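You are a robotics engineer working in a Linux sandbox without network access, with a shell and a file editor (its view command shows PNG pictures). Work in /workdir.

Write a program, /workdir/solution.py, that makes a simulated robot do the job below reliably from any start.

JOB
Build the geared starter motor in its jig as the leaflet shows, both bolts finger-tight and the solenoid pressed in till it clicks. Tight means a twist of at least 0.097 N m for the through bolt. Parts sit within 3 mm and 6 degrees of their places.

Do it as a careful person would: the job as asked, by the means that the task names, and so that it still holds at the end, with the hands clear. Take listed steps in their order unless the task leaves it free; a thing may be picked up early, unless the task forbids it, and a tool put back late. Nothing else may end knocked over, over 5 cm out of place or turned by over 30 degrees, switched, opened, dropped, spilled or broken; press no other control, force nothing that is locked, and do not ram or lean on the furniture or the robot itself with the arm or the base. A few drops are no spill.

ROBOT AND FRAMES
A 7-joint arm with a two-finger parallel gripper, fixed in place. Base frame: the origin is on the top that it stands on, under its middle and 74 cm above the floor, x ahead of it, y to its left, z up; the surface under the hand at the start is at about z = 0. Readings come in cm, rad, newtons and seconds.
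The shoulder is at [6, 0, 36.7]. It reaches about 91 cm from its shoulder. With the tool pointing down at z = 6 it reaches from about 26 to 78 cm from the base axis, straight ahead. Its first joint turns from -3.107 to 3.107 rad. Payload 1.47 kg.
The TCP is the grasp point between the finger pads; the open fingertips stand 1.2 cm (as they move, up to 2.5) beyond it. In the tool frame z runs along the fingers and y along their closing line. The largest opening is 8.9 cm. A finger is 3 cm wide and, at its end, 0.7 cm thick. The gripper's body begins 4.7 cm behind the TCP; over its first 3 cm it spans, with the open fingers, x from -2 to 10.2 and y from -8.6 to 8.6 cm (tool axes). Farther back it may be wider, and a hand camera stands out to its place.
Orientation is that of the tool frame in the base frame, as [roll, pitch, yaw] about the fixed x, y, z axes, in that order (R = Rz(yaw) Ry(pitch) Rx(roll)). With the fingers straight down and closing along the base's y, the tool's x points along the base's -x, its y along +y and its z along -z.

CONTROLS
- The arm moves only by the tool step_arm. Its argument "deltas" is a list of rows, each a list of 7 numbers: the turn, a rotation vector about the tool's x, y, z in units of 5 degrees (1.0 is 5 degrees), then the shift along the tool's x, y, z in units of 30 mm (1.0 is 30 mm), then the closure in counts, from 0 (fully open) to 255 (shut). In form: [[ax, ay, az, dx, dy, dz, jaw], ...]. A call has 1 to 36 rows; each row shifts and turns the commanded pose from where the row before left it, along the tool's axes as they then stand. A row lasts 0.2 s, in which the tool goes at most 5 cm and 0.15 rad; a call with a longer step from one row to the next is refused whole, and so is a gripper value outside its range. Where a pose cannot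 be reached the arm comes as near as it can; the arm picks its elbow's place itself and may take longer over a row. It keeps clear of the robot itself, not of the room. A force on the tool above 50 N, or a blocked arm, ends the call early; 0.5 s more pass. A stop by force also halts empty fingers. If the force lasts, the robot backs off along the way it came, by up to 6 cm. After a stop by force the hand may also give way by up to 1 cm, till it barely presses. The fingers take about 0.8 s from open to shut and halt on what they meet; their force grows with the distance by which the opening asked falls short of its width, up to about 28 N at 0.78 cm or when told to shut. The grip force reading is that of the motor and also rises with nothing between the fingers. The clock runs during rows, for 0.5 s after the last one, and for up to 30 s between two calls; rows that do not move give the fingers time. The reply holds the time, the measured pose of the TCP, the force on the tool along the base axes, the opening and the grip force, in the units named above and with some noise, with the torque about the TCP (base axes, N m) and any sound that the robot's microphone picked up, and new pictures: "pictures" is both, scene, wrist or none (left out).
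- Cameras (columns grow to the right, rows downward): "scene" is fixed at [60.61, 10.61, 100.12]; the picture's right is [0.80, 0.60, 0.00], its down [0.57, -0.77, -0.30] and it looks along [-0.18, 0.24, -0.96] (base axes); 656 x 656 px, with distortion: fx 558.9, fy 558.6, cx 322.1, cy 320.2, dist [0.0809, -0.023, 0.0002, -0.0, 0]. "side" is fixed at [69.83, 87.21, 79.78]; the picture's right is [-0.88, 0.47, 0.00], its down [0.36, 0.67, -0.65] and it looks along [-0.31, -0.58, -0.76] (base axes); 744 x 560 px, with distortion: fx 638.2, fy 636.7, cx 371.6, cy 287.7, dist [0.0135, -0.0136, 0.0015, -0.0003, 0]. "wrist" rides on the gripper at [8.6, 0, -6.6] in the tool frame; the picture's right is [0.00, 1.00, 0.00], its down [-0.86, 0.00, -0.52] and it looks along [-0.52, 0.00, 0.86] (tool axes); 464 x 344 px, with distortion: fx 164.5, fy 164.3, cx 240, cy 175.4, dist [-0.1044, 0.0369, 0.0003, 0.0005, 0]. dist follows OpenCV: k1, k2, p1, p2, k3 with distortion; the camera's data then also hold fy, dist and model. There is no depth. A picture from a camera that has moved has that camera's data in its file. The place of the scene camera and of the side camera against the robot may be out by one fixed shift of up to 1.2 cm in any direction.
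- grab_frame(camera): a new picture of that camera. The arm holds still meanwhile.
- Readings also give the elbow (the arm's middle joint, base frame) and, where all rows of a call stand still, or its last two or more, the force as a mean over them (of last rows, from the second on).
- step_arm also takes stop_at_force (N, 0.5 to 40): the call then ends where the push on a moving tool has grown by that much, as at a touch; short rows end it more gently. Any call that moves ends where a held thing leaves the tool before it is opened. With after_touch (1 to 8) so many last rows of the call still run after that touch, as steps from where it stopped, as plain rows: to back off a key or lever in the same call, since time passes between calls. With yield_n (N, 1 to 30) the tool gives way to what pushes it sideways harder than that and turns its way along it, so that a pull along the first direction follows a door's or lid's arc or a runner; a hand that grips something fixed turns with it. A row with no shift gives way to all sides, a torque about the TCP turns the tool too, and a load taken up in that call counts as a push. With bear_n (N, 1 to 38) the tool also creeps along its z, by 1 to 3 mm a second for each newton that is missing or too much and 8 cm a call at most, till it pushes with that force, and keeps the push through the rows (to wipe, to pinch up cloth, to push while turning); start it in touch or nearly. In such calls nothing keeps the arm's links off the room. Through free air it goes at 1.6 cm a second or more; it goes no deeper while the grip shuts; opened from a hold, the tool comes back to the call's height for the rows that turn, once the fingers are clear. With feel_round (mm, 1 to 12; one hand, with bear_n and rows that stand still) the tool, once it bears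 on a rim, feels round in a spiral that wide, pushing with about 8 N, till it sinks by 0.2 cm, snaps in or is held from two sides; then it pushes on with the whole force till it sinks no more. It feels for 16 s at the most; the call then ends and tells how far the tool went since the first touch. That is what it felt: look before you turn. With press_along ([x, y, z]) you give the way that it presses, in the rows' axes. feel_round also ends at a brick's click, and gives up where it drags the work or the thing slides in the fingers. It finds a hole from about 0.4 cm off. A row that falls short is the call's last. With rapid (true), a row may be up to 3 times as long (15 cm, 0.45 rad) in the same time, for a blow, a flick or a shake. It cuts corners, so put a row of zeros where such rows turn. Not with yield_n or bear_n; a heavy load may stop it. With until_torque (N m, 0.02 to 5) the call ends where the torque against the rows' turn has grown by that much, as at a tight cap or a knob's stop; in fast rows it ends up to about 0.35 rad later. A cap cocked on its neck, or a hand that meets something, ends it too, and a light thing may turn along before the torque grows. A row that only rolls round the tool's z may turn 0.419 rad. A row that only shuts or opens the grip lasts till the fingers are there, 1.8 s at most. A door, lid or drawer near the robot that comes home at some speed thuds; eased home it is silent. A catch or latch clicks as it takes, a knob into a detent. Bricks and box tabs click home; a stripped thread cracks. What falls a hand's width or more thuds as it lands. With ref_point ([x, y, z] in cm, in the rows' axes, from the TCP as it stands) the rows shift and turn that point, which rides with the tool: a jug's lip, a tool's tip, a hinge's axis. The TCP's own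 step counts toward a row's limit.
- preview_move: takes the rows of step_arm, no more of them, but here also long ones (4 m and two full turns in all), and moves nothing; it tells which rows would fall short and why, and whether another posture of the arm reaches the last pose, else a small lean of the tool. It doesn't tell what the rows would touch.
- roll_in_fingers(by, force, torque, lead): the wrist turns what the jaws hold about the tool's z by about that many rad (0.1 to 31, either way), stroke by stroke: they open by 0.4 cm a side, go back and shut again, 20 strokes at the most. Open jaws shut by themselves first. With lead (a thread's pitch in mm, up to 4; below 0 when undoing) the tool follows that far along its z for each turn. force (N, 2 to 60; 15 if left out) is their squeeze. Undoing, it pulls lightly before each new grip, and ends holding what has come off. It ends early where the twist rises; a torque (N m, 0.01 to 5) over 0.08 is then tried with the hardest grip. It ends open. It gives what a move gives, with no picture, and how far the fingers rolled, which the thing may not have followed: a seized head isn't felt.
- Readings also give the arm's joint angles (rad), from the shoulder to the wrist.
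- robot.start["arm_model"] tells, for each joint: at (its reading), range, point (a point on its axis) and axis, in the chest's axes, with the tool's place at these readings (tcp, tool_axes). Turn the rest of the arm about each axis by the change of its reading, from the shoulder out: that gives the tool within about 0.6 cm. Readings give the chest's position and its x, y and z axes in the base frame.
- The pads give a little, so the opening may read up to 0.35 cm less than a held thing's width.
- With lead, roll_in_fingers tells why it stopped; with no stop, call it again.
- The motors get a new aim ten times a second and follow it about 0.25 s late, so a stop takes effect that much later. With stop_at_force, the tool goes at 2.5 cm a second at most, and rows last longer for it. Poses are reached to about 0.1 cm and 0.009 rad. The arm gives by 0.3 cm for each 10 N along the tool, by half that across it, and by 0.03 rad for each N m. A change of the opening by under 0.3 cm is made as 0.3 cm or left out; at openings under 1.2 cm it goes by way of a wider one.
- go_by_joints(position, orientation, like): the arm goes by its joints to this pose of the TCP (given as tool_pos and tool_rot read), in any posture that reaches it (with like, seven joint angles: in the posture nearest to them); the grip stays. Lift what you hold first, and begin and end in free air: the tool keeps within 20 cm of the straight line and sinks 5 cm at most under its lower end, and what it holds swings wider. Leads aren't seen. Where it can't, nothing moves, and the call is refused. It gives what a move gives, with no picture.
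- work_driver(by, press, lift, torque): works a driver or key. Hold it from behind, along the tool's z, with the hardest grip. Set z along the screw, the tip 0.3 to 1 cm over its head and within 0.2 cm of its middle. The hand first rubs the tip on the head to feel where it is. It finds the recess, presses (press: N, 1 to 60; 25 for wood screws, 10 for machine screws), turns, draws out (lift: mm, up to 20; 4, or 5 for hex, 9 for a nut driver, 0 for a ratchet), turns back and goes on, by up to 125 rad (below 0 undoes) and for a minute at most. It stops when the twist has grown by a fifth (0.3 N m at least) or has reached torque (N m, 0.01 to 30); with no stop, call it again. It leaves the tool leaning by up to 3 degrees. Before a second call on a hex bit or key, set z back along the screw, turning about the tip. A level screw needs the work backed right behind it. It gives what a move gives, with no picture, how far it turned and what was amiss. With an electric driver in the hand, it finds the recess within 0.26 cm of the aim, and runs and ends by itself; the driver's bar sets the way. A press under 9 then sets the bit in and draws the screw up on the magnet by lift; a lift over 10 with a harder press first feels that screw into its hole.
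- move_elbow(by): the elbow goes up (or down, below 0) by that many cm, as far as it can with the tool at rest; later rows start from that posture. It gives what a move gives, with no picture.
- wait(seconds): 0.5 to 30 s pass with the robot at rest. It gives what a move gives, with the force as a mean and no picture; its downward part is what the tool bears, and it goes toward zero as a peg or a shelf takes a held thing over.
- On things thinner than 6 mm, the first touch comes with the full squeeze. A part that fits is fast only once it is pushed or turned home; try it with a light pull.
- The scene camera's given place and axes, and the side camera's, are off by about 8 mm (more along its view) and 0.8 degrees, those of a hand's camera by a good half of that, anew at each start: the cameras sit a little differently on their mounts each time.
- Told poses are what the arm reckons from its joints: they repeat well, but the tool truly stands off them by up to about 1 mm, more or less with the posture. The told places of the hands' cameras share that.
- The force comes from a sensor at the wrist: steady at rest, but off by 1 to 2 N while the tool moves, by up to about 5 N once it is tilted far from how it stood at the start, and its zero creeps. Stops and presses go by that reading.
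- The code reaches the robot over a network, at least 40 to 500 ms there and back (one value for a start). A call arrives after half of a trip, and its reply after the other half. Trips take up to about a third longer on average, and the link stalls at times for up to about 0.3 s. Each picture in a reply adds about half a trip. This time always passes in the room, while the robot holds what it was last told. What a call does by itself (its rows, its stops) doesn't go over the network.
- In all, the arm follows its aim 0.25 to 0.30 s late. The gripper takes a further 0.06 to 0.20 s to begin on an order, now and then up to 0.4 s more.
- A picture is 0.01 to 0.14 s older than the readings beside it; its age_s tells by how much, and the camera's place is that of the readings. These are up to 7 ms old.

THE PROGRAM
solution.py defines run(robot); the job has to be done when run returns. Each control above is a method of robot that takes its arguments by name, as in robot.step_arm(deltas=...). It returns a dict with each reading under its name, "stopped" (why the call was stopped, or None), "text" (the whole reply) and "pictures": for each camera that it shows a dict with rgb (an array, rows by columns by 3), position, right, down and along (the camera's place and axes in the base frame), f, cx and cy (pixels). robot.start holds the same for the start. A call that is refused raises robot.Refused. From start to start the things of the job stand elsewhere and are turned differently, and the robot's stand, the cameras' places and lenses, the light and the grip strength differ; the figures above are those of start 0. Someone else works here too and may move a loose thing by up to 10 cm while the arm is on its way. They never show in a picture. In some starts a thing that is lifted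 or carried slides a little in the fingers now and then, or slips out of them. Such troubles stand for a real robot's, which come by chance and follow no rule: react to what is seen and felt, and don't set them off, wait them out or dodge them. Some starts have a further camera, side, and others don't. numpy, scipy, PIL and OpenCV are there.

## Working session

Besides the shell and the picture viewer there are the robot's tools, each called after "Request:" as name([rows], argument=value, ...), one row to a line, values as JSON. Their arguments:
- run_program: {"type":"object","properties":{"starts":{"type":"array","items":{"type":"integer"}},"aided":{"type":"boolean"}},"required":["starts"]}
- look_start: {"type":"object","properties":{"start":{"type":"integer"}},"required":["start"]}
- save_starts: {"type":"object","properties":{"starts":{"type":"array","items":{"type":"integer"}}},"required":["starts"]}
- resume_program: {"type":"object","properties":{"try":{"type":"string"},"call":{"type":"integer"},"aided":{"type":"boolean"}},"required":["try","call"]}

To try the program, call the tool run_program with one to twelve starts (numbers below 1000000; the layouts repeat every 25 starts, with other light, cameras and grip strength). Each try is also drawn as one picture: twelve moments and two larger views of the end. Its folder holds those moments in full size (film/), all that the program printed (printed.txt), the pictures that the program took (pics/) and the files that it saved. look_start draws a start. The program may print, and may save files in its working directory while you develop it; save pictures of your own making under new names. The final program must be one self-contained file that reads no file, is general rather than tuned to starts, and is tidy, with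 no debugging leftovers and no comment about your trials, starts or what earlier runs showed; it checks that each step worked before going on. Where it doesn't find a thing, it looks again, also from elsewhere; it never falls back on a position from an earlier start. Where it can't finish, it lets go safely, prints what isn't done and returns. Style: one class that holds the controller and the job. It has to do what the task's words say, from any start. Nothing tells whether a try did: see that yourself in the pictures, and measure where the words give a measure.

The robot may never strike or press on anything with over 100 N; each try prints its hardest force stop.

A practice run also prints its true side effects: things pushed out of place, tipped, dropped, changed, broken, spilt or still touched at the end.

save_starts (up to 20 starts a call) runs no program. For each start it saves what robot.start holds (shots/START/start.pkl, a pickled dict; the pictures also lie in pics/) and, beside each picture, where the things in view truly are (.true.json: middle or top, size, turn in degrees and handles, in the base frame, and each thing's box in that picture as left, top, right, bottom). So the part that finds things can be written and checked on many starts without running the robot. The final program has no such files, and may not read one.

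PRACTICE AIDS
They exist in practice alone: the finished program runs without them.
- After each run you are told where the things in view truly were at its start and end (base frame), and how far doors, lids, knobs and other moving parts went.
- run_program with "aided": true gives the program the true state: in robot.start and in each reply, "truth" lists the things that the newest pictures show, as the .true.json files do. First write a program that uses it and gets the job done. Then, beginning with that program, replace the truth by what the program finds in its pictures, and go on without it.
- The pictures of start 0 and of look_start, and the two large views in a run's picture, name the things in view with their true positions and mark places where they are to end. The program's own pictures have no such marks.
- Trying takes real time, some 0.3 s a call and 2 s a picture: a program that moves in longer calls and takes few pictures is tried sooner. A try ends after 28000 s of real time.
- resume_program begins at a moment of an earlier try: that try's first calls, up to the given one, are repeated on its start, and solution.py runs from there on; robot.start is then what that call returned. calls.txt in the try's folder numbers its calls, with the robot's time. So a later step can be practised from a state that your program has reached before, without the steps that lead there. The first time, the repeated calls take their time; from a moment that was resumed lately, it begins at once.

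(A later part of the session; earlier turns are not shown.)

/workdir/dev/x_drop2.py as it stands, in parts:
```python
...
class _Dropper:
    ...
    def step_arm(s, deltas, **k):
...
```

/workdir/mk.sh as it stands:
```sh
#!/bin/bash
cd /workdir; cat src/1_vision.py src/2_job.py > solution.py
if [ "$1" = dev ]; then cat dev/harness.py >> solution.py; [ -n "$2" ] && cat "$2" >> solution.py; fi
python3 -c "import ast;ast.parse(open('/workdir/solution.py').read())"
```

Request:
resume_program(try="031_start73", call=214, aided=true)

```text
start 73: the program ran to its end; ended at 475 s after 2 calls; force stops 0; side effects: none; picture: runs/035_start73/film.png
truly, at the start (base frame, cm): drive shaft middle [42.3, -18.1, 3.5], turned 2.0 degrees; planet gear middle [15.6, -24.0, 0.5], turned -83.0 degrees; planet gear middle [42.5, -44.5, 0.5], turned -47.0 degrees; planet gear middle [16.1, -37.7, 0.5], turned 88.0 degrees; ring gear middle [39.7, -37.0, 1.2], turned -170.0 degrees; gear shield middle [45.3, -64.2, 0.7], turned -17.0 degrees; armature middle [19.7, -14.0, 7.6], turned 90.0 degrees; field casing middle [27.4, -44.0, 4.1], turned -173.0 degrees; brush plate middle [41.3, -51.7, 0.7], turned -154.0 degrees; end cover middle [32.3, -63.3, 1.6], turned -13.0 degrees; through bolt middle [29.2, -4.5, 6.3], turned 90.0 degrees; through bolt middle [22.8, -4.5, 6.3], turned 90.0 degrees; solenoid middle [35.3, -14.0, 7.9], turned 90.0 degrees; leaflet middle [-3.1, -40.5, 13.3], turned 98.0 degrees
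truly, at the end (base frame, cm): field casing middle [25.1, -31.1, 10.1], turned -174.0 degrees; brush plate middle [25.0, -31.1, 14.9], turned -180.0 degrees; end cover middle [24.9, -31.1, 16.1], turned 91.0 degrees; through bolt middle [29.2, -4.5, 6.3], turned 90.0 degrees; through bolt middle [24.7, -26.5, 11.4], turned 63.0 degrees; solenoid middle [35.3, -14.0, 7.9], turned 90.0 degrees; leaflet middle [-3.1, -40.5, 13.3], turned 98.0 degrees
473.9 [24.64, -26.39, 20.69] [0.0, -0.3, 1.0] 2.07 None [('end c', [24.9, -31.1, 16.1], 0, 91.0, 14.5), ('throu', [24.7, -26.5, 11.4], 8, 63.0, 5.1)]
474.9 [24.64, -26.39, 20.69] [-0.1, -0.1, 1.1] 2.07 None [('end c', [24.9, -31.1, 16.1], 0, 91.0, 14.5), ('throu', [24.7, -26.5, 11.4], 8, 63.0, 5.1)]
```

```bash
cd /workdir && cat > solution.py <<'E'
def run(robot):
    def rep(jaw=255, n=1):
        r = robot.step_arm(deltas=[[0]*6+[jaw]]*n, pictures='both')
        print(r['t'], r['tool_pos'], r['tool_rot'], r['wrist_force'], r['grip_width'], [(t['name'][:5], t['centre'], t['tilt'], t['yaw'], t['foot_top_z'][0]) for t in r['truth'] if t['name'] in ('end cover', 'through bolt') and t['centre'][2] > 8])
    rep(); rep(196, 2)
E
```

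```text
(no output)
```

Request:
resume_program(try="029_start60", call=266, aided=true)

```text
start 60: the program ran to its end; ended at 707 s after 2 calls; force stops 0; side effects: none; picture: runs/036_start60/film.png
truly, at the start (base frame, cm): drive shaft middle [34.1, 13.7, 3.5], turned -11.0 degrees; planet gear middle [60.0, -1.7, 0.5], turned -41.0 degrees; planet gear middle [41.5, -16.3, 0.5], turned -5.0 degrees; planet gear middle [57.4, 4.1, 0.5], turned -39.0 degrees; ring gear middle [34.8, -25.0, 1.2], turned -104.0 degrees; gear shield middle [50.1, -10.4, 0.7], turned -133.0 degrees; armature middle [50.0, 22.2, 7.6], turned 45.0 degrees; field casing middle [32.8, -0.7, 4.1], turned 154.0 degrees; brush plate middle [38.9, -7.4, 0.7], turned 46.0 degrees; end cover middle [18.9, -20.5, 1.6], turned -71.0 degrees; through bolt middle [63.4, 22.2, 6.3], turned 45.0 degrees; through bolt middle [58.9, 26.7, 6.3], turned 45.0 degrees; solenoid middle [61.0, 11.1, 7.9], turned 45.0 degrees
truly, at the end (base frame, cm): drive shaft middle [41.8, 6.4, 4.5], turned -76.0 degrees; planet gear middle [41.4, 5.1, 7.5], turned 19.0 degrees; planet gear middle [40.8, 7.4, 7.5], turned -38.0 degrees; planet gear middle [43.1, 6.7, 7.5], turned -78.0 degrees; ring gear middle [41.8, 6.4, 7.2], turned -14.0 degrees; gear shield middle [41.9, 6.4, 8.8], turned -101.0 degrees; armature middle [41.8, 6.4, 11.9], turned 29.0 degrees; field casing middle [41.8, 6.4, 10.1], turned 169.0 degrees; brush plate middle [41.8, 6.4, 14.9], turned 45.0 degrees; end cover middle [41.8, 6.3, 16.1], turned 46.0 degrees; through bolt middle [63.4, 22.2, 6.3], turned 45.0 degrees; through bolt middle [44.4, 9.3, 12.3], turned 8.0 degrees; solenoid middle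 [61.0, 11.1, 7.9], turned 45.0 degrees; leaflet middle [32.0, 33.0, 13.3], turned 44.0 degrees
705.0 [44.66, 9.28, 20.23] [3.138, 0.0, 0.525] [0.3, 0.4, -0.1] 1.2 [('end c', [41.8, 6.4, 16.1], 0, 45.0, 14.5), ('throu', [44.7, 9.3, 12.3], 0, 30.0, 6.0)]
706.8 [44.66, 9.27, 20.23] [3.138, 0.0, 0.525] [0.2, 0.3, 0.2] 2.07 [('end c', [41.8, 6.3, 16.1], 0, 46.0, 14.5), ('throu', [44.4, 9.3, 12.3], 4, 8.0, 5.9)]
```

Request:
resume_program(try="029_start60", call=287, aided=true)

```text
start 60: the program ran to its end; ended at 773 s after 2 calls; force stops 0; side effects: none; picture: runs/037_start60/film.png
truly, at the start (base frame, cm): drive shaft middle [34.1, 13.7, 3.5], turned -11.0 degrees; planet gear middle [60.0, -1.7, 0.5], turned -41.0 degrees; planet gear middle [41.5, -16.3, 0.5], turned -5.0 degrees; planet gear middle [57.4, 4.1, 0.5], turned -39.0 degrees; ring gear middle [34.8, -25.0, 1.2], turned -104.0 degrees; gear shield middle [50.1, -10.4, 0.7], turned -133.0 degrees; armature middle [50.0, 22.2, 7.6], turned 45.0 degrees; field casing middle [32.8, -0.7, 4.1], turned 154.0 degrees; brush plate middle [38.9, -7.4, 0.7], turned 46.0 degrees; end cover middle [18.9, -20.5, 1.6], turned -71.0 degrees; through bolt middle [63.4, 22.2, 6.3], turned 45.0 degrees; through bolt middle [58.9, 26.7, 6.3], turned 45.0 degrees; solenoid middle [61.0, 11.1, 7.9], turned 45.0 degrees
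truly, at the end (base frame, cm): field casing middle [41.9, 6.4, 10.1], turned 169.0 degrees; brush plate middle [42.0, 6.5, 14.9], turned 45.0 degrees; end cover middle [42.0, 6.5, 16.1], turned 46.0 degrees; through bolt middle [63.4, 22.2, 6.3], turned 45.0 degrees; through bolt middle [44.4, 9.4, 12.3], turned 7.0 degrees; solenoid middle [61.0, 11.1, 7.9], turned 45.0 degrees; leaflet middle [32.0, 33.0, 13.3], turned 44.0 degrees
770.6 [44.77, 9.6, 20.4] [3.135, 0.101, 1.152] [0.2, 0.4, -0.3] 1.2 [('end c', [42.0, 6.4, 16.1], 0, 48.0, 14.5), ('throu', [44.7, 9.4, 12.4], 0, 7.0, 6.1)]
772.4 [44.76, 9.6, 20.39] [3.135, 0.101, 1.152] [0.2, 0.4, 0.2] 2.12 [('end c', [42.0, 6.5, 16.1], 0, 46.0, 14.5), ('throu', [44.4, 9.4, 12.3], 6, 7.0, 5.9)]
```

```bash
cd /workdir && cat > solution.py <<'E'
def run(robot):
    def rep(jaw=255, n=1, dz=0):
        r = robot.step_arm(deltas=[[0]*5+[dz/3, jaw]]*n, pictures='both')
        print(r['tool_pos'], r['wrist_force'], r['grip_width'], r['stopped'], r.get('heard'), [(t['centre'], t['tilt'], t['yaw'], t['foot_top_z'][0]) for t in r['truth'] if t['name'] in ('end cover', 'through bolt') and t['centre'][2] > 8])
        return r
    for i in range(6):
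        r = rep(dz=0.08)
        if r['stopped'] or r['wrist_force'][2] > 4: break
    rep(196, 2)
E
```

```text
(no output)
```

Request:
resume_program(try="029_start60", call=266, aided=true)

```text
start 60: the program ran to its end; ended at 715 s after 7 calls; force stops 0; side effects: none; picture: runs/038_start60/film.png
truly, at the start (base frame, cm): drive shaft middle [34.1, 13.7, 3.5], turned -11.0 degrees; planet gear middle [60.0, -1.7, 0.5], turned -41.0 degrees; planet gear middle [41.5, -16.3, 0.5], turned -5.0 degrees; planet gear middle [57.4, 4.1, 0.5], turned -39.0 degrees; ring gear middle [34.8, -25.0, 1.2], turned -104.0 degrees; gear shield middle [50.1, -10.4, 0.7], turned -133.0 degrees; armature middle [50.0, 22.2, 7.6], turned 45.0 degrees; field casing middle [32.8, -0.7, 4.1], turned 154.0 degrees; brush plate middle [38.9, -7.4, 0.7], turned 46.0 degrees; end cover middle [18.9, -20.5, 1.6], turned -71.0 degrees; through bolt middle [63.4, 22.2, 6.3], turned 45.0 degrees; through bolt middle [58.9, 26.7, 6.3], turned 45.0 degrees; solenoid middle [61.0, 11.1, 7.9], turned 45.0 degrees
truly, at the end (base frame, cm): field casing middle [41.8, 6.4, 10.1], turned 169.0 degrees; brush plate middle [41.8, 6.4, 14.9], turned 45.0 degrees; end cover middle [41.8, 6.3, 16.1], turned 46.0 degrees; through bolt middle [63.4, 22.2, 6.3], turned 45.0 degrees; through bolt middle [44.5, 9.2, 11.9], turned 31.0 degrees; solenoid middle [61.0, 11.1, 7.9], turned 45.0 degrees; leaflet middle [32.0, 33.0, 13.3], turned 44.0 degrees
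[44.67, 9.26, 20.11] [0.2, 0.3, -0.1] 1.2 None None [([41.8, 6.4, 16.1], 0, 45.0, 14.5), ([44.7, 9.3, 12.2], 0, 30.0, 5.9)]
[44.67, 9.25, 20.12] [0.3, 0.3, -0.2] 1.2 None None [([41.8, 6.4, 16.1], 0, 45.0, 14.5), ([44.7, 9.3, 12.2], 0, 30.0, 5.9)]
[44.64, 9.27, 20.01] [0.2, 0.2, -0.2] 1.2 None None [([41.8, 6.3, 16.1], 0, 47.0, 14.5), ([44.6, 9.2, 12.1], 0, 31.0, 5.8)]
[44.65, 9.24, 19.88] [0.2, 0.2, 0.1] 1.2 None None [([41.8, 6.3, 16.1], 0, 46.0, 14.5), ([44.6, 9.2, 12.0], 0, 31.0, 5.7)]
[44.65, 9.24, 19.88] [0.1, 0.2, -0.1] 1.2 None None [([41.8, 6.3, 16.1], 0, 46.0, 14.5), ([44.6, 9.2, 12.0], 0, 31.0, 5.7)]
[44.63, 9.27, 19.8] [-1.3, 0.7, 1.3] 1.2 None None [([41.8, 6.3, 16.1], 0, 46.0, 14.5), ([44.5, 9.2, 11.9], 0, 31.0, 5.6)]
[44.64, 9.28, 19.71] [0.0, 0.3, 0.3] 2.07 None None [([41.8, 6.3, 16.1], 0, 46.0, 14.5), ([44.5, 9.2, 11.9], 0, 31.0, 5.6)]
```

```bash
cd /workdir && grep -h -B3 -A3 "passed its limit" runs/017_*/printed.txt | cut -c1-200 | head -30; for f in runs/01[2-7]_*/printed.txt; do awk '/^== place through/{on=1} /^== (pick|screw)/{on=0} on&&/stop=/' $f | cut -c1-170; done | head -20
```

```text
    SEEN end cover [  -0.04   -0.03   14.46   -0.28   -0.57 -179.56] 0.93
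  #236 t461.9 step delt=2 p [38.96, 3.39, 31.51] F [0.3, -0.4, -0.7] Tz 0.01 w 1.19 27.8 e 65
  #237 t469.8 step delt=36 stop=8 p [38.96, 3.4, 23.9] F [-0.2, -0.7, -0.6] Tz 0.01 w 1.19 27.9 e 66
  #238 t474.2 step delt=21 stop=8 p [38.86, 3.54, 20.08] F [-2.4, 2.2, 0.7] Tz 0.02 w 1.19 27.8 e 66 stops so far: 1, the hardest at 50 N stopped in row 19: the force on the tool passed its limit at 5
  #239 t475.2 step delt=2 p [39.19, 3.39, 20.45] F [-0.5, -0.5, 0.5] Tz 0.01 w 1.19 28.0 e 66 stops so far: 1, the hardest at 50 N
  #240 t476.9 step delt=5 stop=8 p [39.11, 3.44, 20.08] F [-0.3, -0.7, 0.6] Tz 0.01 w 1.19 27.8 e 66 stops so far: 1, the hardest at 50 N stopped in row 5
  #241 t477.9 step delt=2 p [38.94, 3.57, 20.36] F [-0.3, -1.0, -0.4] Tz 0.0 w 1.19 28.0 e 66 stops so far: 1, the hardest at 50 N
  #222 t435.6 step delt=36 stop=8 p [44.69, 9.22, 23.87] F [-0.5, -0.6, -0.3] Tz 0.01 w 1.39 28.3 e 66
  #223 t440.2 step delt=21 stop=8 p [44.68, 9.27, 19.84] F [-0.7, 0.1, 0.3] Tz 0.01 w 1.19 28.2 e 66 stopped in row 20
  #237 t469.8 step delt=36 stop=8 p [38.96, 3.4, 23.9] F [-0.2, -0.7, -0.6] Tz 0.01 w 1.19 27.9 e 66
  #238 t474.2 step delt=21 stop=8 p [38.86, 3.54, 20.08] F [-2.4, 2.2, 0.7] Tz 0.02 w 1.19 27.8 e 66 stops so far: 1, the hardest at 50 N stopped in row 19: the force on 
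  #240 t476.9 step delt=5 stop=8 p [39.11, 3.44, 20.08] F [-0.3, -0.7, 0.6] Tz 0.01 w 1.19 27.8 e 66 stops so far: 1, the hardest at 50 N stopped in row 5
  #242 t479.4 step delt=5 stop=8 p [38.92, 3.53, 20.06] F [-0.5, -0.6, 0.5] Tz 0.01 w 1.19 27.8 e 66 stops so far: 1, the hardest at 50 N stopped in row 5
  #176 t360.6 step delt=36 stop=8 p [19.86, -31.66, 24.31] F [0.6, -1.4, -0.1] Tz -0.01 w 1.18 27.8 e 66
  #177 t365.5 step delt=21 stop=8 p [19.81, -31.74, 20.22] F [0.1, -1.1, 1.1] Tz -0.02 w 1.18 27.9 e 66 stopped in row 21
  #191 t394.9 step delt=36 stop=8 p [20.15, -40.39, 24.0] F [0.1, -0.4, -0.2] Tz 0.0 w 1.18 27.4 e 66
  #192 t399.8 step delt=21 stop=8 p [20.06, -40.38, 20.02] F [0.4, -0.5, 0.6] Tz 0.01 w 1.18 27.7 e 65 stopped in row 21
  #185 t436.9 step delt=36 stop=8 p [25.05, 38.05, 23.91] F [0.1, 0.2, -0.2] Tz 0.0 w 1.2 27.9 e 66
  #186 t442.0 step delt=21 stop=8 p [25.03, 38.05, 19.88] F [0.1, -0.1, 0.7] Tz 0.0 w 1.2 27.9 e 66 stopped in row 21
  #206 t485.4 step delt=36 stop=8 p [25.07, 29.98, 23.88] F [-0.1, 0.4, 0.1] Tz 0.0 w 1.2 28.0 e 66
  #207 t490.1 step delt=21 stop=8 p [25.01, 30.05, 19.84] F [0.0, 0.6, 0.7] Tz -0.01 w 1.2 28.1 e 66 stopped in row 20
  #215 t444.9 step delt=36 stop=8 p [36.92, 30.03, 23.92] F [-0.5, -0.2, -0.1] Tz 0.01 w 1.33 27.8 e 66
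  #216 t449.9 step delt=21 stop=8 p [36.96, 30.02, 19.82] F [-0.1, -0.2, 0.8] Tz 0.03 w 1.22 27.6 e 66 stopped in row 21
```

```bash
cd /workdir && ./mk.sh && wc -l solution.py src/*.py
```

```text
  2028 solution.py
   729 src/1_vision.py
  1299 src/2_job.py
  4056 total
```

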